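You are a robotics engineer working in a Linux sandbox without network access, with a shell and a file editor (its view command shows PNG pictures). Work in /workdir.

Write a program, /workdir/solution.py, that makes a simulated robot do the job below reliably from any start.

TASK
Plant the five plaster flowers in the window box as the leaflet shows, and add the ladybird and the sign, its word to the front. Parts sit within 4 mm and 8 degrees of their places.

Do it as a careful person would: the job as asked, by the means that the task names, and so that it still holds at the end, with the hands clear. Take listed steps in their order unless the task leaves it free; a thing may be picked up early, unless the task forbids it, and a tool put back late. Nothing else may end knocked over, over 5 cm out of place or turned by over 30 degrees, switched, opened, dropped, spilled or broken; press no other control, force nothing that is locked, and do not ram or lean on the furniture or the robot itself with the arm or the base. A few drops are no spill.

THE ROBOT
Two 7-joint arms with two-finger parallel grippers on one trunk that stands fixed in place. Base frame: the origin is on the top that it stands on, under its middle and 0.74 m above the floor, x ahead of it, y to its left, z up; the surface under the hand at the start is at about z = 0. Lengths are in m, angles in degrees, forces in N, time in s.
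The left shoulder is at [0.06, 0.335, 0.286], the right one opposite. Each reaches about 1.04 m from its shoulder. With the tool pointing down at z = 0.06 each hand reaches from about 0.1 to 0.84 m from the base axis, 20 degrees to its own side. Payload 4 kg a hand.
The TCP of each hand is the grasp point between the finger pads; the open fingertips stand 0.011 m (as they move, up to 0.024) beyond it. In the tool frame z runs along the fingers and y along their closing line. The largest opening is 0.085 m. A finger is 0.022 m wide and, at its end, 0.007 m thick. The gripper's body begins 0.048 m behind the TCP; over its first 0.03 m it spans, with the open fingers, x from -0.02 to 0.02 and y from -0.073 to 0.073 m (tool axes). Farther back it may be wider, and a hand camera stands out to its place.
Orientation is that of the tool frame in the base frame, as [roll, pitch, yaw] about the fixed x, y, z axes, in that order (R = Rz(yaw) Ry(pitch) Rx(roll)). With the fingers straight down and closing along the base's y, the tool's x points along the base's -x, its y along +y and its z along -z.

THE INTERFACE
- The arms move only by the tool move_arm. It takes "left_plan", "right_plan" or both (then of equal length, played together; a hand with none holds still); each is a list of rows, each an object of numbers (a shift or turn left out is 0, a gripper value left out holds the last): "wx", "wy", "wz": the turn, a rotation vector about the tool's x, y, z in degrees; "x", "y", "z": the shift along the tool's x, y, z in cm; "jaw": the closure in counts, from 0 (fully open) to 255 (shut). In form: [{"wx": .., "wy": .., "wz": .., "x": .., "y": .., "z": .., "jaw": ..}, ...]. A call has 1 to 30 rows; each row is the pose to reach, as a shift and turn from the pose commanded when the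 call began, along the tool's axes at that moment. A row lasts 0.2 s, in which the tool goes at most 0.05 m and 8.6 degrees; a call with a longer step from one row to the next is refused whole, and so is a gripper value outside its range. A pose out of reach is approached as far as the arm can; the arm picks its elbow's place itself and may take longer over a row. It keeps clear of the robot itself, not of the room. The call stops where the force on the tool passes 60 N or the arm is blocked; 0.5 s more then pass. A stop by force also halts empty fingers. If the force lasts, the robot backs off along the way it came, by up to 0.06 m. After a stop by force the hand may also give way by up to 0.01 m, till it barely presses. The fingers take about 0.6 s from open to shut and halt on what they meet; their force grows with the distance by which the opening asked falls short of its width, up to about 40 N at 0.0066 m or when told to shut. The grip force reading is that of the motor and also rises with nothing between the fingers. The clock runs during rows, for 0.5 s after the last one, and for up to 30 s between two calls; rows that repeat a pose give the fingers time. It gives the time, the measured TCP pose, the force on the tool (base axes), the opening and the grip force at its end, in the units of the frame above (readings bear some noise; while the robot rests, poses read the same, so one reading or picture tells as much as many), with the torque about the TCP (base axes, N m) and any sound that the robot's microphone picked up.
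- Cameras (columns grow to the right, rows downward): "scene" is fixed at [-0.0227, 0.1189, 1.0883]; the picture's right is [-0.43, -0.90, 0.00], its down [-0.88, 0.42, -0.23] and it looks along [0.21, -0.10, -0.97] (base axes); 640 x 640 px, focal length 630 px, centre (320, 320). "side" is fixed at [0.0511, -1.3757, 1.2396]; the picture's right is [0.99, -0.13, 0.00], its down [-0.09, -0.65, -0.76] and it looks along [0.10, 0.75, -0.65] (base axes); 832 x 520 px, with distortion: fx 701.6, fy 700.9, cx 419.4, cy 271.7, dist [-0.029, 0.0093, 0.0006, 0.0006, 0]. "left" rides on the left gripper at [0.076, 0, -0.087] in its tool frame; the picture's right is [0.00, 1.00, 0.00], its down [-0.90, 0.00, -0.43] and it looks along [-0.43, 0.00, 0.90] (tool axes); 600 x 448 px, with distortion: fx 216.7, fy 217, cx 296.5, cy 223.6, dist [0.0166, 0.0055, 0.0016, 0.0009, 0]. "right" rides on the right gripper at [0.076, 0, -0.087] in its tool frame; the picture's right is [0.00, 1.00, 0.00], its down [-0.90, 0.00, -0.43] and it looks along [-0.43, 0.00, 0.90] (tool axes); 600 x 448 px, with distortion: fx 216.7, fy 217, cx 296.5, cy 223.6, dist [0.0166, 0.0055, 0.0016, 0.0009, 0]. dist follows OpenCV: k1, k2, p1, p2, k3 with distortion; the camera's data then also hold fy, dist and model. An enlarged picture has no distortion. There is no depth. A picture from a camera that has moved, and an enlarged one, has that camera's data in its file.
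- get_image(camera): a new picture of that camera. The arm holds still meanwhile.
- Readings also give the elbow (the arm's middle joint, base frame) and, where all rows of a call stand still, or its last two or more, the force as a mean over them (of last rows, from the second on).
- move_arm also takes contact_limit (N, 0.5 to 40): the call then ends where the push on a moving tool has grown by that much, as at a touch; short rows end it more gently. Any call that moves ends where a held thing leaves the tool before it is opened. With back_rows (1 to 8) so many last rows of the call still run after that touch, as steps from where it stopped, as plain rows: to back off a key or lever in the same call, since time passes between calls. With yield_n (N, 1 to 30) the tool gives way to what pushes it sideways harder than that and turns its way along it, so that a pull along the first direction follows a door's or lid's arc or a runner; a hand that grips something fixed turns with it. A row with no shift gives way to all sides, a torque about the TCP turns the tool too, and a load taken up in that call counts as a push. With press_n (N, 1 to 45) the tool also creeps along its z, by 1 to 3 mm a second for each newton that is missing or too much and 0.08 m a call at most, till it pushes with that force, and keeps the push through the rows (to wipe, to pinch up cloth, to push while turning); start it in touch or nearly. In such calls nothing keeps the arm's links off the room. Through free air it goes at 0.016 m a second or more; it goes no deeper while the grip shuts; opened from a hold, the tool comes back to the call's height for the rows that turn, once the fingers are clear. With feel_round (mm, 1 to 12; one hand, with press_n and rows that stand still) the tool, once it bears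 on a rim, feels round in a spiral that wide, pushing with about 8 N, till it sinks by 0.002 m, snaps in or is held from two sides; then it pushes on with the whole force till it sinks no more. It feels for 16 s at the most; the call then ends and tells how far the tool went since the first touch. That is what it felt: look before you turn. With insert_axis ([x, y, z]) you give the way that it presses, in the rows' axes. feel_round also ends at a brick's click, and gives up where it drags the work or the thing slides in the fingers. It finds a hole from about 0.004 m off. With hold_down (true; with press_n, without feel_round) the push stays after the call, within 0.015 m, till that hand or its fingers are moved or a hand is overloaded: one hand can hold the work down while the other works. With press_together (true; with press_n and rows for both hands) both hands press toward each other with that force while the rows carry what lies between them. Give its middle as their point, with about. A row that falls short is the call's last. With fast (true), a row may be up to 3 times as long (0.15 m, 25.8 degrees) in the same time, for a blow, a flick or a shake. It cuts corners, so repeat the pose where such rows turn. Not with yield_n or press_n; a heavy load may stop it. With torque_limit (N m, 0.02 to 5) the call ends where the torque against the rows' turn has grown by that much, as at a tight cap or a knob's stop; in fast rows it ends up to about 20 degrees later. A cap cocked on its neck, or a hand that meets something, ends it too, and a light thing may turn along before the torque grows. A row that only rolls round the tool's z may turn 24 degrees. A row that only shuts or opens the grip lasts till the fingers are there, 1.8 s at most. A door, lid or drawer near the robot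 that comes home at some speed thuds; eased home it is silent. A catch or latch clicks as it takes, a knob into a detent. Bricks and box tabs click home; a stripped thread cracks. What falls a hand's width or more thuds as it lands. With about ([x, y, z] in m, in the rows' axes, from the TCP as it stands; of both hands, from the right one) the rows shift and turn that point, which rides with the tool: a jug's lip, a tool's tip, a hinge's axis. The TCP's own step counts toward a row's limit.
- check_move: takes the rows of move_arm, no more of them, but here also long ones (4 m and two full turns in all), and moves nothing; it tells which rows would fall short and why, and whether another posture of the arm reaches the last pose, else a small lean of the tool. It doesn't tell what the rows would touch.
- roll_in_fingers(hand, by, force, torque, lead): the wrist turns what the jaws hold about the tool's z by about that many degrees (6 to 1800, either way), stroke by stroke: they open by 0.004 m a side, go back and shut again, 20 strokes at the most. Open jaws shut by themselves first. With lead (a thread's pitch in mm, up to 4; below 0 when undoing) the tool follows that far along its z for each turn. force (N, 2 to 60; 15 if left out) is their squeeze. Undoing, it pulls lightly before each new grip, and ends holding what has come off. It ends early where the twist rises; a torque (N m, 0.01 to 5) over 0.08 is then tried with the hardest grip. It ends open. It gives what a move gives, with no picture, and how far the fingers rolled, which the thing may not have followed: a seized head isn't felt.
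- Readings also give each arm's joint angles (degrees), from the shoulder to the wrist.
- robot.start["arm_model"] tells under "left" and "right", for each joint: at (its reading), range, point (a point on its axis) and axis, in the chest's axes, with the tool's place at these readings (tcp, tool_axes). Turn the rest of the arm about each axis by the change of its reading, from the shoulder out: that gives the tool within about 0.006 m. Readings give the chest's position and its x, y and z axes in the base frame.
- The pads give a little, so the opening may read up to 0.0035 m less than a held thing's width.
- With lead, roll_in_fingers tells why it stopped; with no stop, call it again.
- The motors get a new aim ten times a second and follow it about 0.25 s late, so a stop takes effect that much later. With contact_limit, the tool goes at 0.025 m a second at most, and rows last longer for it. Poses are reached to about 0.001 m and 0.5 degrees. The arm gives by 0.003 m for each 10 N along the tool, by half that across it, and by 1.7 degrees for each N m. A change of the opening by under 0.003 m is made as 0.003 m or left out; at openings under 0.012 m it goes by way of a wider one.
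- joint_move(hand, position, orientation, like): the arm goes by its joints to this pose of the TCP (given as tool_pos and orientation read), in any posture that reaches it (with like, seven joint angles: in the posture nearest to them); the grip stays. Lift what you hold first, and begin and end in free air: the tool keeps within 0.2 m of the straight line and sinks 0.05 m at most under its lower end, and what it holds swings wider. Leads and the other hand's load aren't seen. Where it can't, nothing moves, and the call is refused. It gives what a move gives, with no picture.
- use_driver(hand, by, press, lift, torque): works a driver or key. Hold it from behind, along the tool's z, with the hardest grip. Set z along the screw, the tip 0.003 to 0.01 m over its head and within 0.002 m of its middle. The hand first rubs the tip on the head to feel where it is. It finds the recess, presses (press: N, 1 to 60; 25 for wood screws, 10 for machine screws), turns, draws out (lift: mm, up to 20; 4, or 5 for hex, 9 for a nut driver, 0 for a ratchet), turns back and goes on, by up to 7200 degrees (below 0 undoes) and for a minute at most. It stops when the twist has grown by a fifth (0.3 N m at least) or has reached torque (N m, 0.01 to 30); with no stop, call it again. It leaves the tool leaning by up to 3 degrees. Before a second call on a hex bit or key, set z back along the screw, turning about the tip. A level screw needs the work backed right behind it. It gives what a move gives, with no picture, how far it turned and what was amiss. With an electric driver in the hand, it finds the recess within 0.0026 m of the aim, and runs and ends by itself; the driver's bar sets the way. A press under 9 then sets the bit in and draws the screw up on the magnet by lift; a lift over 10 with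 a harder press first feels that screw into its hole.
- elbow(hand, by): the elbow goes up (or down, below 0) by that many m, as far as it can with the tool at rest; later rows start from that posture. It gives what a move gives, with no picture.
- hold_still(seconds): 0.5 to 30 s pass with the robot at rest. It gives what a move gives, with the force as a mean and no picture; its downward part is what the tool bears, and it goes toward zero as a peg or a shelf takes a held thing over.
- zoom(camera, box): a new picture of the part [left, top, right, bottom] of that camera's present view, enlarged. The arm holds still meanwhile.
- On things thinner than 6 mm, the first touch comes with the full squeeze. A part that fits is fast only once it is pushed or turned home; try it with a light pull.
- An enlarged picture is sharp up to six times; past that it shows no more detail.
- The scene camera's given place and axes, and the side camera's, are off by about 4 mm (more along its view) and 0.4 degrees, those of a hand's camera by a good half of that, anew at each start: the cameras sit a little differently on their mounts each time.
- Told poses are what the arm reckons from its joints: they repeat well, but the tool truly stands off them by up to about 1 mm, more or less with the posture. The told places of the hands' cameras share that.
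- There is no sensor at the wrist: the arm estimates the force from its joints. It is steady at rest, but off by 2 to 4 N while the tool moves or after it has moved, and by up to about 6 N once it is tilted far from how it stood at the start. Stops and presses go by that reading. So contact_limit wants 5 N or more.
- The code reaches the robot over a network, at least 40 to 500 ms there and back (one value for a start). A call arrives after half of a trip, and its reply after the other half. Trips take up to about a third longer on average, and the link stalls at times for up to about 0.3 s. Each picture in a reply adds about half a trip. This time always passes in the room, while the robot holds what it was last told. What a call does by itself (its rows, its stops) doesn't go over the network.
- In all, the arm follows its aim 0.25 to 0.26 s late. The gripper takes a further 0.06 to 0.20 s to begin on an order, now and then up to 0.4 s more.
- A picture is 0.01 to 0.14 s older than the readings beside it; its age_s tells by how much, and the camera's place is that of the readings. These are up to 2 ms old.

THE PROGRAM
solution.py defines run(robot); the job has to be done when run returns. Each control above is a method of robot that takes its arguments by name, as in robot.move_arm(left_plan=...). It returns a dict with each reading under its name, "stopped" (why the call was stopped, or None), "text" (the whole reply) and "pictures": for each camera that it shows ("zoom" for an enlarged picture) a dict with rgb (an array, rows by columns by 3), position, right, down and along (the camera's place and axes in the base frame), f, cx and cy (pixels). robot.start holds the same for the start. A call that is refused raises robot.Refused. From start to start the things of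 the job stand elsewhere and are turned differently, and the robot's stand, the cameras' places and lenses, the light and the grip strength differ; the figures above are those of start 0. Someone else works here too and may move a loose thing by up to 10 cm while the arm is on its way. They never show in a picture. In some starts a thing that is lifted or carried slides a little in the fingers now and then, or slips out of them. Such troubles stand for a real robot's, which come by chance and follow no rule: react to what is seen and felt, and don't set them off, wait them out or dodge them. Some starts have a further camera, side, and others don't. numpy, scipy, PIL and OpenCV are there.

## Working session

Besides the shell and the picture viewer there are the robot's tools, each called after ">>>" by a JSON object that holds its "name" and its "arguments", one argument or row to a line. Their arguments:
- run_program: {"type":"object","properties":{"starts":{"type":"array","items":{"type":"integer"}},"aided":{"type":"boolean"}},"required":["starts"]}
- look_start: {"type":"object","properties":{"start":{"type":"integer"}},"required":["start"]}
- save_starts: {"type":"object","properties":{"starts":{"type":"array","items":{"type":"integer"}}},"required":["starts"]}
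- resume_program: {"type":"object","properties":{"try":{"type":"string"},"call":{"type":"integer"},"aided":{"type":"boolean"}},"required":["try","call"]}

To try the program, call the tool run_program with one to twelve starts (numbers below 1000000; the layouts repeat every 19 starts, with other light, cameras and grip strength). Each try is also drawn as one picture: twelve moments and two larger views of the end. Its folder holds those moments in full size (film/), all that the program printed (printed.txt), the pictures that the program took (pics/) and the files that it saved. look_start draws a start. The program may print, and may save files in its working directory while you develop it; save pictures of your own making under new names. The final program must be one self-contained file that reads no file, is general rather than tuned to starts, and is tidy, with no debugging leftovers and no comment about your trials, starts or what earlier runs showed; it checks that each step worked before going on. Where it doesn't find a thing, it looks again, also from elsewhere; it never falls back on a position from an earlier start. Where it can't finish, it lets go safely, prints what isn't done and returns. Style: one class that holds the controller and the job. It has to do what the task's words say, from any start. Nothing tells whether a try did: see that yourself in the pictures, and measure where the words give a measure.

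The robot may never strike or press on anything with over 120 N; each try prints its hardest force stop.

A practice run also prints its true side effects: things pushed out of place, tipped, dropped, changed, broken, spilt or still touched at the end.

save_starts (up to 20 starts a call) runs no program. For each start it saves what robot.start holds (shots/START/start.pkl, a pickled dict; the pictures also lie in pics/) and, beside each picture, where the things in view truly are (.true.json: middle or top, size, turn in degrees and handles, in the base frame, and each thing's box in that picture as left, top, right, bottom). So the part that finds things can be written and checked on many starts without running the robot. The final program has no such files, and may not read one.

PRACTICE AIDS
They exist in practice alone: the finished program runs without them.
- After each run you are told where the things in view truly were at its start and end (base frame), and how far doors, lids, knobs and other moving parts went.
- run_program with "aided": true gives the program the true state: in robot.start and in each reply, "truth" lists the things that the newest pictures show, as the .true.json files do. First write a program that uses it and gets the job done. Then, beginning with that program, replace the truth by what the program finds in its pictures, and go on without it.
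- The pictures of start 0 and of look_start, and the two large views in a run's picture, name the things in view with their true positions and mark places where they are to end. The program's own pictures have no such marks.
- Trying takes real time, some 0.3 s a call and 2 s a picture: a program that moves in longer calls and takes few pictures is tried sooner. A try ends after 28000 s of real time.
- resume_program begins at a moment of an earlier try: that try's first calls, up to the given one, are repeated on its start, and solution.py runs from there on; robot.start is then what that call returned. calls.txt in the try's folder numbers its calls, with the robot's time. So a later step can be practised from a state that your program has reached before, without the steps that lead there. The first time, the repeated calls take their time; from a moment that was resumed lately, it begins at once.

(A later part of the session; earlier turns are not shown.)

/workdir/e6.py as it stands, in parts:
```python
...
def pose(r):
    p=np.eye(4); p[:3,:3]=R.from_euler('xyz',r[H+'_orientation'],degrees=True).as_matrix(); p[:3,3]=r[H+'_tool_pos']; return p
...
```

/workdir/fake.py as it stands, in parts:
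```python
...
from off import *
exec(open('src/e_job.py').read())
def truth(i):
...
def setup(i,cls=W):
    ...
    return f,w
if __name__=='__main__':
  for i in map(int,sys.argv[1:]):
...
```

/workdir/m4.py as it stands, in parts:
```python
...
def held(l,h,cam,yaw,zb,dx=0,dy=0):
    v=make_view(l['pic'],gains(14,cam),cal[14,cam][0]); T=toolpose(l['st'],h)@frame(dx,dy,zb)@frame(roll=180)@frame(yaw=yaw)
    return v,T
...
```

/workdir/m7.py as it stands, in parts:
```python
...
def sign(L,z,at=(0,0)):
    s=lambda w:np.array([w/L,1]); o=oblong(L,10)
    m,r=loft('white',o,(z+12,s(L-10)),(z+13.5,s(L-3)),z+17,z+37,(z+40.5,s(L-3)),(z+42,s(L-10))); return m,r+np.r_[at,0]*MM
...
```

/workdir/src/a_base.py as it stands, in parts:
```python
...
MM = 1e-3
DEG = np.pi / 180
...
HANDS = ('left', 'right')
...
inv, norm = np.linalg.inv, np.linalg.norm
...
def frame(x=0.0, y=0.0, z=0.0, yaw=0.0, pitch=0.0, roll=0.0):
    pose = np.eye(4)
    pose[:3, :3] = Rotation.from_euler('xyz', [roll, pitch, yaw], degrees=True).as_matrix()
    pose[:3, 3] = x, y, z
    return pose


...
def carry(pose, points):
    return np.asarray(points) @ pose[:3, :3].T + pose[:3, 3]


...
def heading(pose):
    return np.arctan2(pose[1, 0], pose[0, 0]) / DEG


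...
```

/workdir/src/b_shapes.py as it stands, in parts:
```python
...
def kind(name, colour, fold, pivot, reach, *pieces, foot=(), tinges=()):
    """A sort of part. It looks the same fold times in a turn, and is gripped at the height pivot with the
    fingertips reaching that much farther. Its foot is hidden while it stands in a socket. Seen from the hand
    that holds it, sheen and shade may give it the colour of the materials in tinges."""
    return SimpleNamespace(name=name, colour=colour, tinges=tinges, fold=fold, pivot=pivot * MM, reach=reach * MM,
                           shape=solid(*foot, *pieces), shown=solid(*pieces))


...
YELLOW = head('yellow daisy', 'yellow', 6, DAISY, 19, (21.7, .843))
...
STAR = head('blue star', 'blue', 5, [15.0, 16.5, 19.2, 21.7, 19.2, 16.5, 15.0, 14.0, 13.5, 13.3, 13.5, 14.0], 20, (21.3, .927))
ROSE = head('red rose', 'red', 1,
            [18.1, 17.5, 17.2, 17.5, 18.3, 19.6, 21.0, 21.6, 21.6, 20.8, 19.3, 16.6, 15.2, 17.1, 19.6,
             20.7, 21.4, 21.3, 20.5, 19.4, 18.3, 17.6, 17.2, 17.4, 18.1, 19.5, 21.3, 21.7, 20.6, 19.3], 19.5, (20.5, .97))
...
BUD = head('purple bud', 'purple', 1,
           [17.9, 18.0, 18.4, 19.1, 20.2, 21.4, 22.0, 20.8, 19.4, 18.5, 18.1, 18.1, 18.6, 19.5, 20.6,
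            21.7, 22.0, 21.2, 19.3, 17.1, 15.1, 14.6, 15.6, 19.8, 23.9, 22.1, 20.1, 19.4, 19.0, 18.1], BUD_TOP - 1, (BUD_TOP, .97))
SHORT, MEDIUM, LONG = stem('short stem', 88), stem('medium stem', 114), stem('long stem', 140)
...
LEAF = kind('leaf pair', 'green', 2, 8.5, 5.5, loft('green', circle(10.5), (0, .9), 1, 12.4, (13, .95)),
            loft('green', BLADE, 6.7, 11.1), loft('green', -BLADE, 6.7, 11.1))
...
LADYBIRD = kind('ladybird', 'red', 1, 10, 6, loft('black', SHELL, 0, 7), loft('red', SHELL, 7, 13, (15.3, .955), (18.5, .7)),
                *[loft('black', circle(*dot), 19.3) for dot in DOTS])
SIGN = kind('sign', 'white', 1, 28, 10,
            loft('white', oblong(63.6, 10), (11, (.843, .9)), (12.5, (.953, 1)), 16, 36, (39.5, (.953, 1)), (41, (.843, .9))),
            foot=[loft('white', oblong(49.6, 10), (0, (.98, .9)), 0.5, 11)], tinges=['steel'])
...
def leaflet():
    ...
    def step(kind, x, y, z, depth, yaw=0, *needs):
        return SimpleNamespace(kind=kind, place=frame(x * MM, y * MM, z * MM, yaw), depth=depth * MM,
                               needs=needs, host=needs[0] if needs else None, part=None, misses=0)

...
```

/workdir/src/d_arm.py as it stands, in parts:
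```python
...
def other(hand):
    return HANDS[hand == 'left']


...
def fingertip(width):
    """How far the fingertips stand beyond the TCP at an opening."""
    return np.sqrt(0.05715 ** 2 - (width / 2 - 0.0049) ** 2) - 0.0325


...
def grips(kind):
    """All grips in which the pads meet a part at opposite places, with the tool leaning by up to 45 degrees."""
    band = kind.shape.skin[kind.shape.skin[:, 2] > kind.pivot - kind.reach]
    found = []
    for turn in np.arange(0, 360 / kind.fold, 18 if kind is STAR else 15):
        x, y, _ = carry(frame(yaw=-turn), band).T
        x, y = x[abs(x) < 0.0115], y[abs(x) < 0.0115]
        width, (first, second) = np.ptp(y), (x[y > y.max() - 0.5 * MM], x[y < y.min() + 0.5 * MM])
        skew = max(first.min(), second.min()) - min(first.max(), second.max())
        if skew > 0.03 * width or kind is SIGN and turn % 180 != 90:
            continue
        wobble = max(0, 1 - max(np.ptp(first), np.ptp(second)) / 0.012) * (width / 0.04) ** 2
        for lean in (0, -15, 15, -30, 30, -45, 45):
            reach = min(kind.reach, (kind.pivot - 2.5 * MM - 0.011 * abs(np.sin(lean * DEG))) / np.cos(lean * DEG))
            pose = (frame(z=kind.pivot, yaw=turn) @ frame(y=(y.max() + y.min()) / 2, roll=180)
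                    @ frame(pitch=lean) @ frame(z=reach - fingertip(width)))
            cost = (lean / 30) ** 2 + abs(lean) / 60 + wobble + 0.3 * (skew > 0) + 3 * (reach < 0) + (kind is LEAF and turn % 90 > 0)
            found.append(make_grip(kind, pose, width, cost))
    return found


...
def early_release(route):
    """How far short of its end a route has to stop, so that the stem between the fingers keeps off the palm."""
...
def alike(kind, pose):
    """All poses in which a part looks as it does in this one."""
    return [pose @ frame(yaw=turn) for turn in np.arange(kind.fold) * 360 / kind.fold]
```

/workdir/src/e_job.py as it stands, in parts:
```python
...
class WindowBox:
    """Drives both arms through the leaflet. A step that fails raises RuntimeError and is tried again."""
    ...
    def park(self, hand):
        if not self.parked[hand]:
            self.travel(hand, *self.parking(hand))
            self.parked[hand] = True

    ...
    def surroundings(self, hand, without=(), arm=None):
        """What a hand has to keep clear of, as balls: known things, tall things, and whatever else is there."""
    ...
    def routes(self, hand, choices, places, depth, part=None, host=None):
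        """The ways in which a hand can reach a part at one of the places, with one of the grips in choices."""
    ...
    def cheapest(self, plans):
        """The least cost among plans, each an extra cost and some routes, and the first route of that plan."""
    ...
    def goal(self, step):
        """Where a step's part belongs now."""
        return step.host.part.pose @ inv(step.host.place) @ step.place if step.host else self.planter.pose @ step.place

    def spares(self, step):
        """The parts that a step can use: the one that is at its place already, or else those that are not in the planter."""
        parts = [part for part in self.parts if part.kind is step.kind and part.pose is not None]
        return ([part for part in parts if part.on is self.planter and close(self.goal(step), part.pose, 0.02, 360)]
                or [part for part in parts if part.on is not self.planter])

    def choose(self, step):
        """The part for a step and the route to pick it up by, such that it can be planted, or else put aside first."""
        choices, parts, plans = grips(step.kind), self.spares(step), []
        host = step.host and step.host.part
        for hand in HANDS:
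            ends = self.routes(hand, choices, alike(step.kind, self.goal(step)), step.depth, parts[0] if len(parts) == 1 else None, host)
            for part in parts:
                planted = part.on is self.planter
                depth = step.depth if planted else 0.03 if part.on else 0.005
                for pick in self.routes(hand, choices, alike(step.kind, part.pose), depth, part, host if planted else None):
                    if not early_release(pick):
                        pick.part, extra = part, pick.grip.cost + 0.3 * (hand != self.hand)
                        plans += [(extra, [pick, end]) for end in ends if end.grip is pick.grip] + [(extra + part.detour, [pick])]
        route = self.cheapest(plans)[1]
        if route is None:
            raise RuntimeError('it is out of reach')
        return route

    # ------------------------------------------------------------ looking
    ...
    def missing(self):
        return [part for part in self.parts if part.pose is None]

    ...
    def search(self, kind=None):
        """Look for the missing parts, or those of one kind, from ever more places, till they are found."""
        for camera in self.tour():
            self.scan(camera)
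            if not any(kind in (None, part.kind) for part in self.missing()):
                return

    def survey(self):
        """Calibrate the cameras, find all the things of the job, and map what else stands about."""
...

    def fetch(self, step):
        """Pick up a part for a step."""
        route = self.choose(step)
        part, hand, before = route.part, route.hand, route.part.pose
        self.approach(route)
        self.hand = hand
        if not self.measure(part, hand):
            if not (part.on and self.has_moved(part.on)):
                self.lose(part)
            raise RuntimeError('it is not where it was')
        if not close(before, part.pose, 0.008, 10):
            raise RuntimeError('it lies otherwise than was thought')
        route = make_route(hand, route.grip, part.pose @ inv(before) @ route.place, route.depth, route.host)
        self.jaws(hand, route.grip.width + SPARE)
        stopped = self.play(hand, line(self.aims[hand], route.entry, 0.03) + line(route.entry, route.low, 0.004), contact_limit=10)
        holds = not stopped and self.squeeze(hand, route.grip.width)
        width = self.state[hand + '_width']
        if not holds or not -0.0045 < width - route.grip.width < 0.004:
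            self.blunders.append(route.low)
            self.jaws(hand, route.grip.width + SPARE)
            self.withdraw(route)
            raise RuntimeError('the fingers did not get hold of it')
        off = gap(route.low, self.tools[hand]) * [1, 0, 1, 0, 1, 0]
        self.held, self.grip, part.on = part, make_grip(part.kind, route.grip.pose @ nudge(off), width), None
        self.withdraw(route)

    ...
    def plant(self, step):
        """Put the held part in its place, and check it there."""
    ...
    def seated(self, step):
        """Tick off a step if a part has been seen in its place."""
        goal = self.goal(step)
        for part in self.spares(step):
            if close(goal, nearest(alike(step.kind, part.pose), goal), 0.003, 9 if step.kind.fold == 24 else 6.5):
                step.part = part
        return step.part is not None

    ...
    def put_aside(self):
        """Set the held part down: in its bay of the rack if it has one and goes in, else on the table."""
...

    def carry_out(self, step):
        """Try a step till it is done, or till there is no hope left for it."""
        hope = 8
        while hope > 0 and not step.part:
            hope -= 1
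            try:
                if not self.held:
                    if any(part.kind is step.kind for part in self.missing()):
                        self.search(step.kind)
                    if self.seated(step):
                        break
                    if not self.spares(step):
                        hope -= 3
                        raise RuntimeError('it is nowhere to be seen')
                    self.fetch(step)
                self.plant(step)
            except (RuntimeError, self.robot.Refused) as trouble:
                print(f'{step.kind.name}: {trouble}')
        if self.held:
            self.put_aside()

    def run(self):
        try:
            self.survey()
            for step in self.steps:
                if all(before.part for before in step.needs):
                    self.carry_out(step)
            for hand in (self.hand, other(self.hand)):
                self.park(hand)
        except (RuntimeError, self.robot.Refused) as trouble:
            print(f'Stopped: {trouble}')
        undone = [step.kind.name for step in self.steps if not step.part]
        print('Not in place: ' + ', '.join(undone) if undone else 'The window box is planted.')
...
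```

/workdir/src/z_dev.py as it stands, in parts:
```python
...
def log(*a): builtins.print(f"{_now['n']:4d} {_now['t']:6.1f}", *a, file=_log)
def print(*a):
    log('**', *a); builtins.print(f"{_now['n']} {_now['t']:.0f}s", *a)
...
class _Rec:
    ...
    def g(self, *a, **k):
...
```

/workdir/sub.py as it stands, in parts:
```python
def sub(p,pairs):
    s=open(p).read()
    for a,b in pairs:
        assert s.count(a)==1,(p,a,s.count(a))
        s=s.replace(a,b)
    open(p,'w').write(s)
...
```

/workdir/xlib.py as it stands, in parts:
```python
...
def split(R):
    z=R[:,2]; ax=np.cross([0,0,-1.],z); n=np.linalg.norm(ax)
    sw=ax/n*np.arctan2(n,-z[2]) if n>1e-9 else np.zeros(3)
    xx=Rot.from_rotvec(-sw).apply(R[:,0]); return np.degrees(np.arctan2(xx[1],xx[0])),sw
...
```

View /workdir/runs/025_start52/film.png

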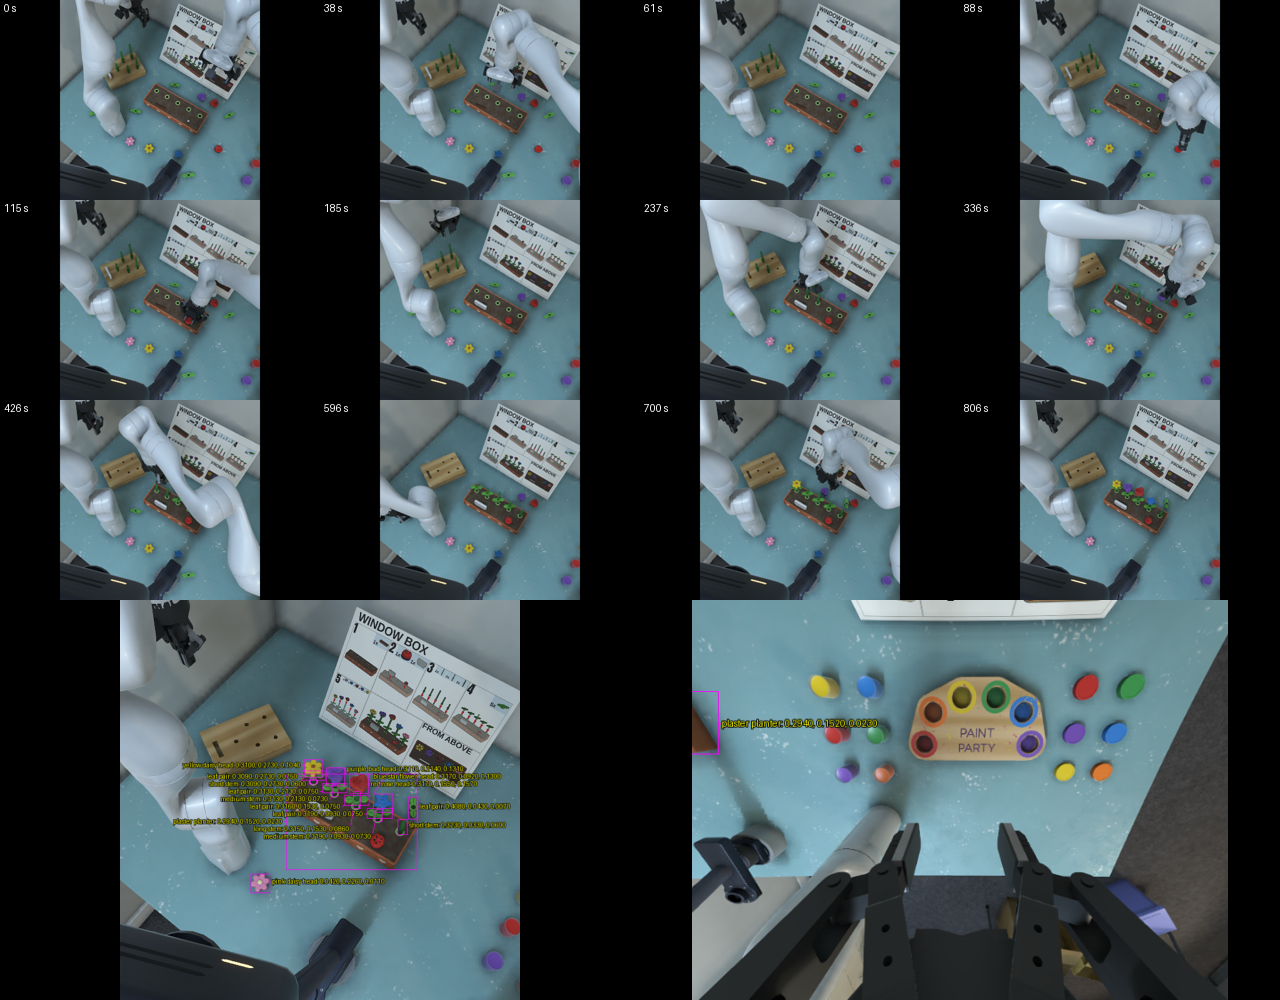

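```bash
cd /workdir && cat > st4.py <<'E'
import re,glob,sys,numpy as np
for f in sorted(glob.glob('runs/02[0-9]*/log.txt')+glob.glob('runs/03[0-9]*/log.txt')):
    last=None; pl=None; out=[]; rk=None
    for l in open(f):
        m=re.search(r'measure (.*) False \[(\S+) (\S+) (\S+) y(\S+)',l)
        if m: last=(m[1],*map(float,m.groups()[1:]),l.split()[0])
        if ' scan ' in l and last:
            m=re.search(last[0]+r'\[(\S+) (\S+) (\S+) y(\S+)',l)
            if m:
                v=np.array(m.groups(),float); out.append(f"{last[0]}@{last[5]} d={np.hypot(v[0]-last[1],v[1]-last[2]):.0f} dyaw={(v[3]-last[4]+90)%180-90:.0f} to({v[0]:.0f},{v[1]:.0f})"); last=None
        m=re.search(r'spot (\w+) True \[(\S+) (\S+) (\S+) y(\S+)',l)
        if m:
            v=np.array(m.groups()[1:],float); p=pl if m[1]=='planter' else rk
            if p is not None and np.hypot(*(v-p)[:2])>15: out.append(f"{m[1]}@{l.split()[0]} d={np.hypot(*(v-p)[:2]):.0f} dyaw={v[3]-p[3]:.0f}")
            if m[1]=='planter': pl=v
            else: rk=v
    print(f.split('/')[1],*out,sep=' | ')
E
python st4.py; python - <<'E'
from off import *
for k in (LEAF,YELLOW,STAR,ROSE,BUD,LADYBIRD,SIGN,SHORT):
    G=grips(k); print(k.name,len(G),[ (round(np.degrees(np.arctan2(-g.pose[0,1],g.pose[1,1]))%180),round(g.width*1e3),round(g.cost,2)) for g in G[::7]])
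print([round(g.cost,2) for g in grips(LEAF)[:7]])
E
```

```text
020_start10
020_start11
020_start12
020_start13 | yellow daisy@369 d=74 dyaw=1 to(149,-255)
020_start15
020_start16
020_start17
020_start18 | pink daisy@315 d=76 dyaw=50 to(249,185)
020_start5 | leaf pair@250 d=71 dyaw=-2 to(44,179)
020_start7 | red rose@380 d=96 dyaw=2 to(210,-175)
020_start8 | leaf pair@186 d=65 dyaw=6 to(246,-294)
020_start9
024_start19
024_start20
024_start21
024_start22
024_start23
024_start25 | purple bud@314 d=62 dyaw=-3 to(384,-252)
024_start26 | rack@21 d=17 dyaw=0
024_start29
024_start30
024_start31
024_start32 | blue star@347 d=65 dyaw=20 to(466,-132)
024_start33
025_start38
025_start39 | leaf pair@281 d=88 dyaw=4 to(28,-97)
025_start41
025_start42
025_start43
025_start46
025_start47 | ladybird@53 d=56 dyaw=0 to(127,-272)
025_start52 | purple bud@337 d=88 dyaw=10 to(398,165)
025_start53
025_start54
025_start55 | leaf pair@272 d=62 dyaw=9 to(76,-22)
025_start56 | ladybird@48 d=52 dyaw=-5 to(216,-240)
leaf pair 28 [(0, 21, np.float64(0.15)), (15, 21, np.float64(1.15)), (90, 56, np.float64(2.29)), (165, 21, np.float64(1.15))]
yellow daisy 14 [(0, 38, np.float64(0.0)), (30, 42, np.float64(0.7))]
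blue star 28 [(0, 38, np.float64(0.0)), (18, 41, np.float64(1.36)), (36, 38, np.float64(0.0)), (54, 41, np.float64(1.36))]
red rose 140 [(0, 39, np.float64(0.0)), (15, 40, np.float64(0.63)), (30, 41, np.float64(0.66)), (75, 41, np.float64(0.47)), (90, 40, np.float64(0.46)), (105, 39, np.float64(0.18)), (120, 39, np.float64(0.03)), (135, 39, np.float64(0.43)), (150, 40, np.float64(0.46)), (165, 39, np.float64(0.18)), (180, 39, np.float64(0.0)), (15, 40, np.float64(0.63)), (30, 41, np.float64(0.66)), (75, 41, np.float64(0.47)), (90, 40, np.float64(0.46)), (105, 39, np.float64(0.18)), (120, 39, np.float64(0.03)), (135, 39, np.float64(0.43)), (150, 40, np.float64(0.46)), (165, 39, np.float64(0.18))]
purple bud 126 [(0, 44, np.float64(1.04)), (30, 42, np.float64(0.03)), (60, 39, np.float64(0.0)), (75, 40, np.float64(0.43)), (90, 40, np.float64(0.21)), (105, 40, np.float64(0.2)), (120, 40, np.float64(0.47)), (135, 40, np.float64(0.44)), (150, 39, np.float64(0.9)), (180, 44, np.float64(1.04)), (30, 42, np.float64(0.03)), (60, 39, np.float64(0.0)), (75, 40, np.float64(0.43)), (90, 40, np.float64(0.21)), (105, 40, np.float64(0.2)), (120, 40, np.float64(0.47)), (135, 40, np.float64(0.44)), (150, 39, np.float64(0.9))]
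ladybird 168 [(0, 34, np.float64(0.29)), (15, 34, np.float64(0.28)), (30, 34, np.float64(0.32)), (45, 33, np.float64(0.32)), (60, 32, np.float64(0.22)), (75, 31, np.float64(0.21)), (90, 31, np.float64(0.18)), (105, 31, np.float64(0.18)), (120, 32, np.float64(0.27)), (135, 33, np.float64(0.18)), (150, 34, np.float64(0.3)), (165, 34, np.float64(0.4)), (180, 34, np.float64(0.29)), (15, 34, np.float64(0.28)), (30, 34, np.float64(0.32)), (45, 33, np.float64(0.32)), (60, 32, np.float64(0.22)), (75, 31, np.float64(0.21)), (90, 31, np.float64(0.18)), (105, 31, np.float64(0.18)), (120, 32, np.float64(0.27)), (135, 33, np.float64(0.18)), (150, 34, np.float64(0.3)), (165, 34, np.float64(0.4))]
sign 14 [(90, 64, np.float64(0.42)), (90, 64, np.float64(0.42))]
short stem 7 [(0, 10, np.float64(0.05))]
[np.float64(0.15), np.float64(0.65), np.float64(0.65), np.float64(1.65), np.float64(1.65), np.float64(6.15), np.float64(6.15)]
```

```bash
cd /workdir && nproc && cat off.py && cat > mc1.py <<'E'
import sys,pickle
from fake import *
from multiprocessing import Pool
def job(i):
    rng=np.random.default_rng(i); f,w=setup(i); out=[]
    for step in w.steps:
        r0=w.choose(step); part=r0.part; home=part.pose
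        if part.on is None:
            cases=[home]
            ar=w.surroundings('left',(part,)); low=np.vstack([ar.known,ar.others]); low=low[low[:,2]-low[:,3]<.03]
            rad=norm(part.kind.shape.skin[:,:2],axis=1).max()
            for _ in range(200):
                if len(cases)>10: break
                a=rng.uniform(0,2*np.pi); d=rng.uniform(.05,.1); P=frame(d*np.cos(a),d*np.sin(a))@home@frame(yaw=rng.uniform(-20,20))
                if P[0,3]<0 or (norm(low[:,:2]-P[:2,3],axis=1)-low[:,3]).min()<rad: continue
                if any((abs(carry(inv(t.pose),P[:3,3]))<t.shape.skin.max(0)).all() for t in (w.planter,w.rack)): continue
                cases.append(P)
            for k,P in enumerate(cases):
                part.pose=P; hid=[p for p in w.parts if p.kind is part.kind and p is not part and p.on is None]; keep=w.spares
                w.spares=lambda s:[part]; w.worst=0
                try: r=w.choose(step); lean=np.degrees(np.arccos(np.clip(-r.low[2,2],-1,1))); res=(w.worst,lean,r.grip.width*1e3,r.crowding)
                except RuntimeError: res=(99,0,0,0)
                del w.spares
                d=norm(low[:,:2]-P[:2,3],axis=1)-low[:,3]; j=d.argmin()
                near=[p.kind.name for p in w.parts if p.pose is not None and p is not part and norm(p.pose[:2,3]-low[j,:2])<.03]
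                near=near[0] if near else 'post' if norm(low[j,:2])<.06 else 'base' if low[j,3]>0 else 'other' if (norm(w.others[:,:2]-low[j,:2],axis=1)<1e-6).any() else 'box'
                out.append((i,w.steps.index(step),step.kind.name,k,P,res,near,d[j]))
        part.pose=w.goal(step); part.on=w.planter; step.part=part
    return out
if __name__=='__main__':
    with Pool(8) as p: R=sum(p.map(job,range(19),1),[])
    pickle.dump(R,open('mc1.pkl','wb'))
    for name in dict.fromkeys(r[2] for r in R):
        for moved in (0,1):
            c=np.array([r[5] for r in R if r[2]==name and (r[3]>0)==moved])
            print(name,moved,len(c),'none',(c[:,0]==99).sum(),'lean45',(c[:,1]>40).sum(),'lean30',((c[:,1]>25)&(c[:,1]<40)).sum(),'tip',(c[:,2]>50).sum(),'tip30+',((c[:,2]>50)&(c[:,1]>25)).sum(),'>6',((c[:,0]>6)&(c[:,0]<99)).sum())
    for r in R:
        if r[5][0]==99 or r[5][1]>40 or (r[5][2]>50 and r[5][1]>25): print(r[:4],(r[4][:2,3]*1e3).round(),round(heading(r[4])),np.round(r[5],1),r[6],round(r[7]*1e3))
E
OMP_NUM_THREADS=1 OPENBLAS_NUM_THREADS=1 timeout 560 python mc1.py 2>&1 | tail -120
```

```text
2
import pickle,numpy as np,cv2,os
exec(open('src/a_base.py').read()); exec(open('src/b_shapes.py').read()); exec(open('src/c_vision.py').read()); exec(open('src/d_arm.py').read())
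np.set_printoptions(precision=3,suppress=True,linewidth=170)
from grid import grid
def load(run): return pickle.load(open(f'runs/{run}/log.pkl','rb'))
def start(i): return pickle.load(open(f'shots/{i}/start.pkl','rb'))
def gains(i,h): return white_balance(start(i)['pictures'][h]['rgb'])
def toolpose(st,h): return frame(*st[h+'_tool_pos'],*st[h+'_orientation'][::-1])
def overlay(view,items,scale=1):
    im=view.rgb[...,::-1].copy()
    im=cv2.resize(im,None,fx=scale,fy=scale,interpolation=cv2.INTER_CUBIC)
    for shape,T,col in items:
        sp,n,_=border(view,shape,inv(view.pose)@T,col)
        for p in (sp+.5)*scale-.5: cv2.circle(im,tuple(np.int32(p*16)),12,(255,0,255) if col not in('pink','purple','red') else (0,255,255),-1,cv2.LINE_AA,4)
    return im
def ortho(view,T,size,res):
    X,Y=np.meshgrid(np.arange(-size[0]/2,size[0]/2,res)+res/2,-(np.arange(-size[1]/2,size[1]/2,res)+res/2))
    return sample(view.rgb,project(view,carry(T,np.stack([X,Y,0*X],-1))))[...,::-1].copy()
def ticks(im,size,res,step):
    for a in np.arange(-int(size[0]/2/step),int(size[0]/2/step)+1)*step:
        x=int(round((a+size[0]/2)/res-.5)); im[:,x:x+1]=im[:,x:x+1]//2+np.uint8([127,127,0]); cv2.putText(im,f'{a*1e3:.0f}',(x+2,12),0,0.35,(255,255,0))
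    for a in np.arange(-int(size[1]/2/step),int(size[1]/2/step)+1)*step:
        y=int(round((size[1]/2-a)/res-.5)); im[y:y+1]=im[y:y+1]//2+np.uint8([127,127,0]); cv2.putText(im,f'{a*1e3:.0f}',(2,y-2),0,0.35,(255,255,0))
    return im
import json
from PIL import Image
def pic(run,name):
    d=json.load(open(f'runs/{run}/pics/{name}.json')); d['rgb']=np.array(Image.open(f'runs/{run}/pics/{name}.png').convert('RGB')); return d

_mv=make_view
def make_view(picture,g,a,b=None): return _mv(picture,g,told_frame(picture),a) if b is None else _mv(picture,g,a,b)
multiprocessing.pool.RemoteTraceback: 
"""
Traceback (most recent call last):
  File "/workdir/mc1.py", line 27, in job
    out.append((i,w.steps.index(step),step.kind.name,k,P,res,near,d[j]))
                  ~~~~~~~~~~~~~^^^^^^
ValueError: The truth value of an array with more than one element is ambiguous. Use a.any() or a.all()
"""

The above exception was the direct cause of the following exception:

Traceback (most recent call last):
  File "/workdir/mc1.py", line 31, in <module>
    with Pool(8) as p: R=sum(p.map(job,range(19),1),[])
                             ~~~~~^^^^^^^^^^^^^^^^^
ValueError: The truth value of an array with more than one element is ambiguous. Use a.any() or a.all()
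```

```bash
cd /workdir && sed -i 's/for step in w.steps:/for sn,step in enumerate(w.steps):/; s/w.steps.index(step)/sn/; s/Pool(8)/Pool(2)/' mc1.py && time OMP_NUM_THREADS=1 OPENBLAS_NUM_THREADS=1 python mc1.py > mc1.txt 2>&1; tail -130 mc1.txt
```

```text
Still running in the background as job /tmp/bash_jobs.1000/d19c564451b4 (pid 6560).
```

```bash
cd /workdir && cat mc1.txt | cut -c1-150 | head -150
```

```text
ladybird 0 19 none 0 lean45 0 lean30 1 tip 0 tip30+ 0 >6 0
ladybird 1 190 none 0 lean45 1 lean30 27 tip 0 tip30+ 0 >6 7
leaf pair 0 95 none 0 lean45 0 lean30 6 tip 9 tip30+ 0 >6 4
leaf pair 1 950 none 8 lean45 15 lean30 49 tip 107 tip30+ 24 >6 83
yellow daisy 0 19 none 0 lean45 0 lean30 1 tip 0 tip30+ 0 >6 0
yellow daisy 1 190 none 0 lean45 2 lean30 8 tip 0 tip30+ 0 >6 5
pink daisy 0 19 none 0 lean45 0 lean30 0 tip 0 tip30+ 0 >6 0
pink daisy 1 190 none 0 lean45 1 lean30 7 tip 0 tip30+ 0 >6 1
purple bud 0 19 none 0 lean45 0 lean30 1 tip 0 tip30+ 0 >6 0
purple bud 1 190 none 0 lean45 3 lean30 10 tip 0 tip30+ 0 >6 8
blue star 0 19 none 0 lean45 0 lean30 0 tip 0 tip30+ 0 >6 0
blue star 1 190 none 0 lean45 2 lean30 6 tip 0 tip30+ 0 >6 2
red rose 0 19 none 0 lean45 0 lean30 2 tip 0 tip30+ 0 >6 0
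red rose 1 190 none 0 lean45 7 lean30 19 tip 0 tip30+ 0 >6 10
(0, 11, 'leaf pair', 8) [391. 396.] -151 [17.6 45.  56.4  2.6] other 40
(0, 14, 'purple bud', 2) [ 589. -257.] 21 [11.9 45.  38.9  8.4] other 31
(0, 14, 'purple bud', 8) [ 577. -231.] 0 [13.2 45.  38.9  9.7] other 33
(0, 16, 'red rose', 1) [  83. -420.] -17 [ 6.7 45.  40.   0.5] base 33
(0, 16, 'red rose', 6) [  70. -418.] -37 [ 8.3 45.  39.1  3.1] base 29
(0, 16, 'red rose', 7) [ 154. -325.] -20 [ 3.4 45.  39.   0. ] base 34
(1, 10, 'leaf pair', 5) [ 67. -77.] 34 [15.8 45.  21.   2.5] leaf pair 31
(1, 11, 'leaf pair', 9) [72. 46.] 114 [ 7.5 30.  56.4  0. ] post 36
(1, 16, 'red rose', 3) [ 103. -462.] 95 [16.8 45.  38.6 12.9] other 42
(1, 16, 'red rose', 8) [ 126. -459.] 99 [15.7 45.  38.6 11.8] other 45
(3, 0, 'ladybird', 5) [ 139. -357.] -88 [ 7.6 45.  31.5  0. ] base 23
(3, 7, 'leaf pair', 5) [280.  92.] 160 [99  0  0  0] box 33
(3, 16, 'red rose', 2) [ 143. -372.] 174 [ 7.4 45.  41.2  3.2] base 33
(4, 9, 'leaf pair', 5) [ 113. -254.] 129 [10.2 30.  56.4  0. ] base 33
(4, 10, 'leaf pair', 5) [134. 278.] -162 [10.7 45.  56.4  0.3] base 35
(4, 10, 'leaf pair', 10) [186. 369.] -156 [16.2 30.  56.4  6.3] other 39
(4, 13, 'pink daisy', 8) [72.  6.] -71 [ 4.5 45.  38.4  1.2] post 23
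(5, 11, 'leaf pair', 1) [ 124. -269.] 173 [ 8.9 45.  21.   2.3] base 28
(5, 11, 'leaf pair', 6) [   7. -259.] -173 [ 8.4 45.  21.   0.7] base 29
(8, 14, 'purple bud', 2) [ 140. -372.] 21 [ 9.6 45.  40.5  0. ] base 31
(9, 11, 'leaf pair', 2) [149. 347.] -117 [12.6 30.  56.4  2.6] base 35
(9, 11, 'leaf pair', 3) [128. 379.] -94 [27.4 45.  56.4 12.6] base 29
(9, 11, 'leaf pair', 6) [173. 395.] -118 [10.6 30.  56.4  4.4] other 38
(9, 11, 'leaf pair', 7) [177. 384.] -85 [15.3 30.  56.4 10.3] box 41
(10, 7, 'leaf pair', 2) [85. 26.] 124 [ 9.8 30.  56.4  0. ] post 39
(10, 11, 'leaf pair', 2) [201. 364.] -119 [ 7.1 30.  56.4  2.1] box 82
(10, 11, 'leaf pair', 5) [168. 353.] -102 [ 6.8 30.  56.4  1.2] base 56
(10, 12, 'yellow daisy', 6) [ 145. -372.] -132 [11.4 45.  42.   5.9] base 35
(11, 9, 'leaf pair', 3) [ 68. -41.] 67 [17.7 45.  56.4  3.1] post 30
(12, 10, 'leaf pair', 4) [98.  3.] -106 [14.5 45.  21.   0.4] leaf pair 29
(12, 10, 'leaf pair', 9) [83. -4.] -105 [16.3 45.  21.   2.4] leaf pair 29
(13, 8, 'leaf pair', 1) [254. 151.] 134 [99  0  0  0] box 30
(13, 8, 'leaf pair', 2) [255. 128.] 132 [99  0  0  0] box 29
(13, 16, 'red rose', 3) [ 50. -51.] 24 [ 5.  45.  38.6  0.9] post 22
(14, 9, 'leaf pair', 6) [ 85. -19.] 137 [99  0  0  0] blue star 29
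(14, 10, 'leaf pair', 6) [253. 337.] -57 [99  0  0  0] box 38
(14, 10, 'leaf pair', 9) [175. 372.] -63 [ 6.1 30.  56.4  1.2] base 67
(14, 11, 'leaf pair', 1) [128. 413.] 156 [ 6.1 30.  56.4  0.6] base 53
(14, 11, 'leaf pair', 4) [129. 421.] 163 [15.6 45.  21.   2.9] base 59
(14, 11, 'leaf pair', 8) [113. 402.] -178 [15.3 45.  21.   2.6] base 34
(14, 12, 'yellow daisy', 7) [ 14. 193.] -47 [ 6.7 45.  38.4  3.1] pink daisy 25
(14, 15, 'blue star', 5) [73. -3.] -159 [ 4.3 45.  38.3  0.9] post 23
(15, 7, 'leaf pair', 7) [102. 253.] -165 [10.1 30.  56.4  0. ] base 33
(15, 11, 'leaf pair', 1) [271.  52.] 125 [11.8 45.  56.4  2.7] box 29
(15, 11, 'leaf pair', 4) [264.  74.] 128 [11.3 45.  56.4  2.2] box 33
(15, 11, 'leaf pair', 6) [254. 180.] 126 [13.  30.  56.4  3.2] box 32
(16, 8, 'leaf pair', 1) [273.  45.] -62 [17.5 45.  56.4  2.8] sign 29
(16, 9, 'leaf pair', 2) [445. 104.] 63 [19.9 45.  21.   6.4] box 30
(16, 10, 'leaf pair', 10) [11.  6.] -74 [99  0  0  0] post 37
(16, 11, 'leaf pair', 1) [ 516. -104.] -70 [ 5.3 30.  56.4  0.5] other 36
(16, 11, 'leaf pair', 6) [510. -97.] -65 [ 5.1 30.  56.4  0.3] other 42
(18, 7, 'leaf pair', 1) [ 49. 245.] 166 [99  0  0  0] base 31
(18, 7, 'leaf pair', 9) [ 86. 235.] -172 [10.1 30.  56.4  0. ] base 43
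(18, 11, 'leaf pair', 3) [257.  72.] -131 [12.6 30.  56.4  2.7] pink daisy 30
(18, 11, 'leaf pair', 8) [261. -76.] -116 [99  0  0  0] box 30
(18, 15, 'blue star', 8) [ 141. -316.] 30 [ 4.  45.  38.3  0.6] base 22
```

```bash
cd /workdir && cat > st5.py <<'E'
import re,glob,sys,numpy as np
for f in sorted(sum((glob.glob(f'runs/{a}*/log.txt') for a in sys.argv[1:]),[])):
    out=[]; n=0
    for l in open(f):
        if ' loose ' in l: k=l.split('loose ')[1].strip()
        if '=====' in l: k=re.search(r'===== (.*) x ',l)[1]
        m=re.search(r' load .*tool axes \(([^)]*)\)',l)
        if m:
            v=np.array(m[1].replace('|','').split(),float); n+=1
            if abs(v[2])>1.8 or abs(v[0])>2.5 or abs(v[5])>3.5 or abs(v[4])>2: out.append(f"{k.split()[-1]}@{l.split()[0]}(x{v[0]:.0f} z{v[2]:.0f} p{v[4]:.0f} r{v[5]:.0f})")
    print(f.split('/')[1],n,*out)
E
python st5.py 01 02 | cut -c1-250; grep -i -h "slid\|slip" runs/025_start52/*.txt | head
```

```text
010_start6 0
011_start6 0
012_start6 0
014_start6 0
015_start6 0
016_start6 0
017_start14 16 0.81@225(x-2 z-0 p0 r-5)
017_start6 21 0.34@123(x-4 z0 p18 r-0) 0.90@160(x0 z-4 p-0 r1) 0.87@188(x-1 z-2 p7 r-2) 0.76@398(x5 z-7 p-1 r2) 0.96@442(x0 z-0 p1 r4)
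018_start6 0
019_start6 0
020_start10 17 0.71@1460(x5 z-9 p-1 r3) 0.85@1511(x0 z2 p2 r-4) 0.76@1533(x0 z-2 p2 r-4)
020_start11 23 0.46@169(x4 z-5 p3 r1) 0.52@176(x3 z-5 p1 r-1) 0.47@195(x3 z-4 p0 r-1) 0.50@202(x3 z-4 p-1 r-0) 0.50@208(x2 z-4 p1 r-1) 0.51@215(x3 z-4 p0 r-0) 0.93@241(x-1 z2 p1 r-4) 0.85@307(x-1 z-0 p1 r-12)
020_start12 23 0.49@176(x5 z-6 p3 r0) 0.58@184(x3 z-5 p0 r-1) 0.57@190(x3 z-5 p0 r0) 0.58@196(x3 z-5 p-1 r-0) 0.55@204(x3 z-5 p1 r-1) 0.54@211(x3 z-5 p-1 r1) 0.55@217(x3 z-5 p-1 r-0) 0.56@224(x2 z-4 p1 r0) 0.87@314(x1 z-2 p1 r-6)
020_start13 26 0.69@143(x4 z-7 p0 r-1) 0.48@187(x4 z-5 p4 r0) 0.47@193(x4 z-6 p-2 r-0) 0.48@201(x3 z-6 p1 r0) 0.52@209(x4 z-6 p-0 r0) 0.50@217(x4 z-6 p-0 r-0)
020_start15 18 0.85@213(x0 z-0 p-0 r-5) 0.99@276(x0 z2 p1 r-5)
020_start16 17 0.97@65(x1 z-7 p-1 r0) 0.93@308(x1 z3 p1 r-0)
020_start17 18 0.80@228(x-1 z-1 p1 r-9)
020_start18 17 0.84@229(x0 z2 p1 r-3) 0.85@272(x-1 z-2 p2 r-6)
020_start5 18 0.86@209(x-1 z2 p1 r-7) 0.93@265(x-1 z-0 p0 r-6) 0.81@314(x-1 z-1 p1 r-6)
020_start7 18 0.43@69(x4 z-1 p-6 r-1) 0.58@170(x4 z-5 p-1 r-2) 0.86@211(x0 z0 p0 r-5) 0.96@253(x2 z0 p-0 r-9)
020_start8 17 0.95@281(x1 z-2 p2 r3)
020_start9 17
024_start19 24 rose@366(x-1 z2 p0 r-1)
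024_start20 23 pair@344(x0 z0 p0 r7)
024_start21 18 pair@229(x-1 z-0 p0 r-12)
024_start22 17 pair@244(x-1 z0 p0 r-4)
024_start23 17
024_start25 17 pair@262(x-1 z5 p0 r-5)
024_start26 18 pair@242(x1 z0 p-0 r-5)
024_start29 17
024_start30 18 stem@109(x1 z-2 p-0 r-0) pair@267(x0 z0 p0 r-10)
024_start31 17
024_start32 17 rose@385(x2 z-2 p-0 r-3)
024_start33 11 stem@110(x-0 z-2 p-0 r0) pair@274(x1 z0 p0 r-6)
025_start38 17 pair@247(x-1 z-0 p0 r-5)
025_start39 17 pair@258(x1 z0 p0 r8)
025_start41 17
025_start42 17
025_start43 17
025_start46 18 pair@241(x0 z0 p0 r-8)
025_start47 18 pair@224(x0 z2 p0 r6) pair@265(x0 z3 p0 r-7)
025_start52 15
025_start53 17
025_start54 17
025_start55 15 pair@228(x-1 z0 p0 r-5)
025_start56 18 pair@309(x1 z0 p-0 r-10)
```

```bash
cd /workdir && cat sub.py && cp -r src src_025 && python - <<'E'
from sub import *
sub('src/d_arm.py',[("""            reach = min(kind.reach, (kind.pivot - 2.5 * MM - 0.011 * abs(np.sin(lean * DEG))) / np.cos(lean * DEG))
            pose = (frame(z=kind.pivot, yaw=turn) @ frame(y=(y.max() + y.min()) / 2, roll=180)
                    @ frame(pitch=lean) @ frame(z=reach - fingertip(width)))
            cost = (lean / 30) ** 2 + abs(lean) / 60 + wobble + 0.3 * (skew > 0) + 3 * (reach < 0) + (kind is LEAF and turn % 90 > 0)
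""","""            sin, cos = abs(np.sin(lean * DEG)), np.cos(lean * DEG)
            too_low = max(0, kind.reach * cos + 0.011 * sin + 2.5 * MM - kind.pivot)
            aside = min(too_low / (sin + 1e-9), 0.011 * sin)
            reach = kind.reach - (too_low - aside * sin) / cos
            pose = (frame(z=kind.pivot, yaw=turn) @ frame(y=(y.max() + y.min()) / 2, roll=180)
                    @ frame(pitch=lean) @ frame(np.sign(lean) * aside, 0, reach - fingertip(width)))
            cost = (lean / 30) ** 2 + abs(lean) / 60 + wobble + 0.3 * (skew > 0) + (kind is LEAF and turn % 90 > 0)
"""),
('''with the tool leaning by up to 45 degrees."""''','''with the tool leaning by up to 45 degrees.

    Where the table keeps a leaning pad from reaching down far enough, the part is taken nearer to the pad's lower corner.
    """''')])
sub('src/e_job.py',[("""    def choose(self, step):
        \"\"\"The part for a step and the route to pick it up by, such that it can be planted, or else put aside first.\"\"\"
""","""    def picks(self, hand, choices, part, depth=0.005, host=None):
        \"\"\"The routes by which a hand can pick up a part with one of the grips in choices.\"\"\"
        found = self.routes(hand, choices, alike(part.kind, part.pose), depth, part, host)
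        for route in found:
            route.part, route.cost = part, route.cost + route.grip.cost + 0.3 * (hand != self.hand)
        return [route for route in found if not early_release(route)]

    def choose(self, step):
        \"\"\"The route to a part for a step, such that it can be planted, or else put aside first; None if there is none.\"\"\"
"""),
("""                planted = part.on is self.planter
                depth = step.depth if planted else 0.03 if part.on else 0.005
                for pick in self.routes(hand, choices, alike(step.kind, part.pose), depth, part, host if planted else None):
                    if not early_release(pick):
                        pick.part, extra = part, pick.grip.cost + 0.3 * (hand != self.hand)
                        plans += [(extra, [pick, end]) for end in ends if end.grip is pick.grip] + [(extra + part.detour, [pick])]
        route = self.cheapest(plans)[1]
        if route is None:
            raise RuntimeError('it is out of reach')
        return route
""","""                seat = (step.depth, host) if part.on is self.planter else (0.03,) if part.on else ()
                for pick in self.picks(hand, choices, part, *seat):
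                    plans += [(0, [pick, end]) for end in ends if end.grip is pick.grip] + [(part.detour, [pick])]
        return self.cheapest(plans)[1]
"""),
("""    def fetch(self, step):
        \"\"\"Pick up a part for a step.\"\"\"
        route = self.choose(step)
""","""    def fetch(self, route):
        \"\"\"Pick up the part that a route leads to.\"\"\"
"""),
("""    def carry_out(self, step):
""","""    def make_room(self, part):
        \"\"\"Put aside the nearest of the loose parts that hem this one in.\"\"\"
        loose = [(norm((each.pose - part.pose)[:2, 3]), each) for each in self.parts
                 if each.pose is not None and not each.on and each is not part]
        for distance, each in sorted(loose, key=lambda found: found[0]):
            route = distance < 0.11 and self.cheapest((0, [pick]) for hand in HANDS for pick in self.picks(hand, grips(each.kind), each))[1]
            if route:
                self.fetch(route)
                return self.put_aside()
        raise RuntimeError('it is out of reach')

    def carry_out(self, step):
"""),
("""            try:
                if not self.held:
""","""            try:
                if self.held and self.held.kind is not step.kind:
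                    self.put_aside()
                if not self.held:
"""),
("""                    self.fetch(step)
                self.plant(step)
            except (RuntimeError, self.robot.Refused) as trouble:
                print(f'{step.kind.name}: {trouble}')
        if self.held:
            self.put_aside()

    def run(self):
        try:
            self.survey()
            for step in self.steps:
                if all(before.part for before in step.needs):
                    self.carry_out(step)
            for hand in (self.hand, other(self.hand)):
                self.park(hand)
        except (RuntimeError, self.robot.Refused) as trouble:
            print(f'Stopped: {trouble}')
""","""XXX""")])
E
python - <<'E'
import re
s=open('/workdir/src/e_job.py').read()
i=s.index('    def carry_out(self, step):')
s=s[:i]+'''    def take_on(self, step):
        """Do the next thing towards a step."""
        if self.held:
            return self.plant(step) if self.held.kind is step.kind else self.put_aside()
        if any(part.kind is step.kind for part in self.missing()):
            self.search(step.kind)
        if self.seated(step):
            return None
        if not self.spares(step):
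            step.hope -= 3
            raise RuntimeError('it is nowhere to be seen')
        route = self.choose(step)
        if not route:
            return self.make_room(self.spares(step)[0])
        self.fetch(route)
        return self.plant(step)

    def attempt(self, name, action, *arguments):
        """Do something, print what went wrong if anything did, and tell whether it worked."""
        try:
            action(*arguments)
        except (RuntimeError, self.robot.Refused) as trouble:
            print(f'{name}: {trouble}')
            return False
        return True

    def carry_out(self, step):
        """Try a step till it is done, or till there is no hope left for it."""
        step.hope = 8
        while step.hope > 0 and not step.part:
            step.hope -= 1
            self.attempt(step.kind.name, self.take_on, step)

    def clear_away(self):
        """Let go of what is still held, and take both hands out of the way."""
        if self.held:
            self.put_aside()
        for hand in (self.hand, other(self.hand)):
            self.park(hand)

    def run(self):
        if any(self.attempt('looking round', self.survey) for _ in range(2)):
            for step in 2 * self.steps:
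                if not step.part and all(before.part for before in step.needs):
                    self.carry_out(step)
        any(self.attempt('clearing away', self.clear_away) for _ in range(3))
        undone = [step.kind.name for step in self.steps if not step.part]
        print('Not in place: ' + ', '.join(undone) if undone else 'The window box is planted.')


def run(robot):
    WindowBox(robot).run()
'''
open('/workdir/src/e_job.py','w').write(s)
E
python - <<'E'
from sub import *
sub('/workdir/src/b_shapes.py',[("part=None, misses=0)","part=None, misses=0, hope=0)")])
E
python - <<'E'
from off import *
for k in (LEAF,LADYBIRD,YELLOW):
    for g in grips(k)[:7]:
        tip=fingertip(g.width); c=carry(g.pose,[[.011,0,tip],[-.011,0,tip]]); print(k.name,(c[c[:,2].argmin()]*1e3).round(1),(carry(inv(g.pose),[0,0,k.pivot])*1e3-[0,0,tip*1e3]).round(1),round(g.cost,2))
E
OMP_NUM_THREADS=1 python fake.py 0 1 3 14 17 2>&1 | tail -30
```

```text
def sub(p,pairs):
    s=open(p).read()
    for a,b in pairs:
        assert s.count(a)==1,(p,a,s.count(a))
        s=s.replace(a,b)
    open(p,'w').write(s)
def between(p,a,b):
    s=open(p).read(); i=s.index(a); return s[i:s.index(b,i)]
leaf pair [11. -0.  3.] [ 0.  -0.  -5.5] 0.15
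leaf pair [ 6.8 -0.   2.5] [ 2.8 -0.  -4. ] 0.65
leaf pair [-6.8 -0.   2.5] [-2.8 -0.  -4. ] 0.65
leaf pair [ 2.9 -0.   2.5] [ 5.5 -0.  -3.8] 1.65
leaf pair [-2.9 -0.   2.5] [-5.5 -0.  -3.8] 1.65
leaf pair [-1.4 -0.   2.5] [ 7.8 -0.  -5.3] 3.15
leaf pair [ 1.4 -0.   2.5] [-7.8 -0.  -5.3] 3.15
ladybird [11.   0.1  4. ] [ 0.   0.1 -6. ] 0.29
ladybird [6.4 0.1 2.5] [ 2.8  0.1 -5.6] 0.79
ladybird [-6.4  0.1  2.5] [-2.8  0.1 -5.6] 0.79
ladybird [2.  0.1 2.5] [ 5.5  0.1 -5.5] 1.79
ladybird [-2.   0.1  2.5] [-5.5  0.1 -5.5] 1.79
ladybird [-1.   0.1  2.5] [ 6.4  0.1 -6. ] 3.29
ladybird [1.  0.1 2.5] [-6.4  0.1 -6. ] 3.29
yellow daisy [11. -0.  7.] [ 0. -0. -9.] 0.0
yellow daisy [ 8.3 -0.   4.5] [ 0.  0. -9.] 0.5
yellow daisy [-8.3 -0.   4.5] [ 0.  0. -9.] 0.5
yellow daisy [ 5.  -0.   2.7] [-0.  0. -9.] 1.5
yellow daisy [-5.  -0.   2.7] [ 0.  0. -9.] 1.5
yellow daisy [ 0.8 -0.   2.5] [ 0.9 -0.  -9. ] 3.0
yellow daisy [-0.8 -0.   2.5] [-0.9 -0.  -9. ] 3.0
== layout 0 others 9878 lady [ 0.328 -0.317]
  cpu 13 sim 474 []
== layout 1 others 9745 lady [ 0.314 -0.334]
  leaf pair      [l c6.7 t2.6 l15 w56] [l c0.9 t0.9 l15 w57]
  leaf pair      [l c9.6 t1.9 l30 w21] [none] ASIDE [l c0.0 t0.0 l30 w21] [r c1.5 t0.0 l0 w21] [r c0.9 t0.8 l0 w21]
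  cpu 15 sim 500 []
== layout 3 others 17459 lady [ 0.211 -0.39 ]
      !! limit left [ -9.  17. -47.  71.  12.  97. 145.]
      travel left [-10.  21. -45.  97.  16.  69. 141.] [  8.  -4.   0. 101.   0.  83.  -8.] 3.8 3.5 0.0 3.2 0.9 3.7 0.1 51.3 61.3 3.7 0.1 3.3 0.1 2.9 0.2
      travel right [ 17.  37.  -0.  98. -11.  73. -16.] [  79.   42.    0.   61.    0.   77. -101.] 71.2 0.0 3.2 0.0 55.6 0.0 1.1
      travel right [  79.   45.   -0.   68.    0.   67. -101.] [ 49.  18.   0. 102.   0.  60. -50.] 54.2 1.1 0.0
  cpu 23 sim 493 []
== layout 14 others 10220 lady [ 0.248 -0.115]
  leaf pair      [r c6.6 t1.2 l15 w21] [r c3.3 t3.2 l15 w21]
      travel left [-46.  -4.   0. 101.   0.  83.  46.] [-128.    6.    0.  125.  -11.   78.  -17.] 61.9 54.5 52.7 0.0 1.2
      travel left [-128.   27.   -0.  136.  -15.   46.   -9.] [ 54.  42.   0.  67.   6. 101.  12.] 135.3 53.9 0.0 51.8 63.2 56.6 0.0 0.0 119.0 58.2 0.0 0.3 0.0
      travel right [  67.   54.   -0.   41.    0.   85. -154.] [ 94.  25.   0.  92.   5.  48. 163.] 107.4 0.0 0.0
  cpu 19 sim 525 []
== layout 17 others 10885 lady [ 0.234 -0.252]
  cpu 18 sim 516 []
```

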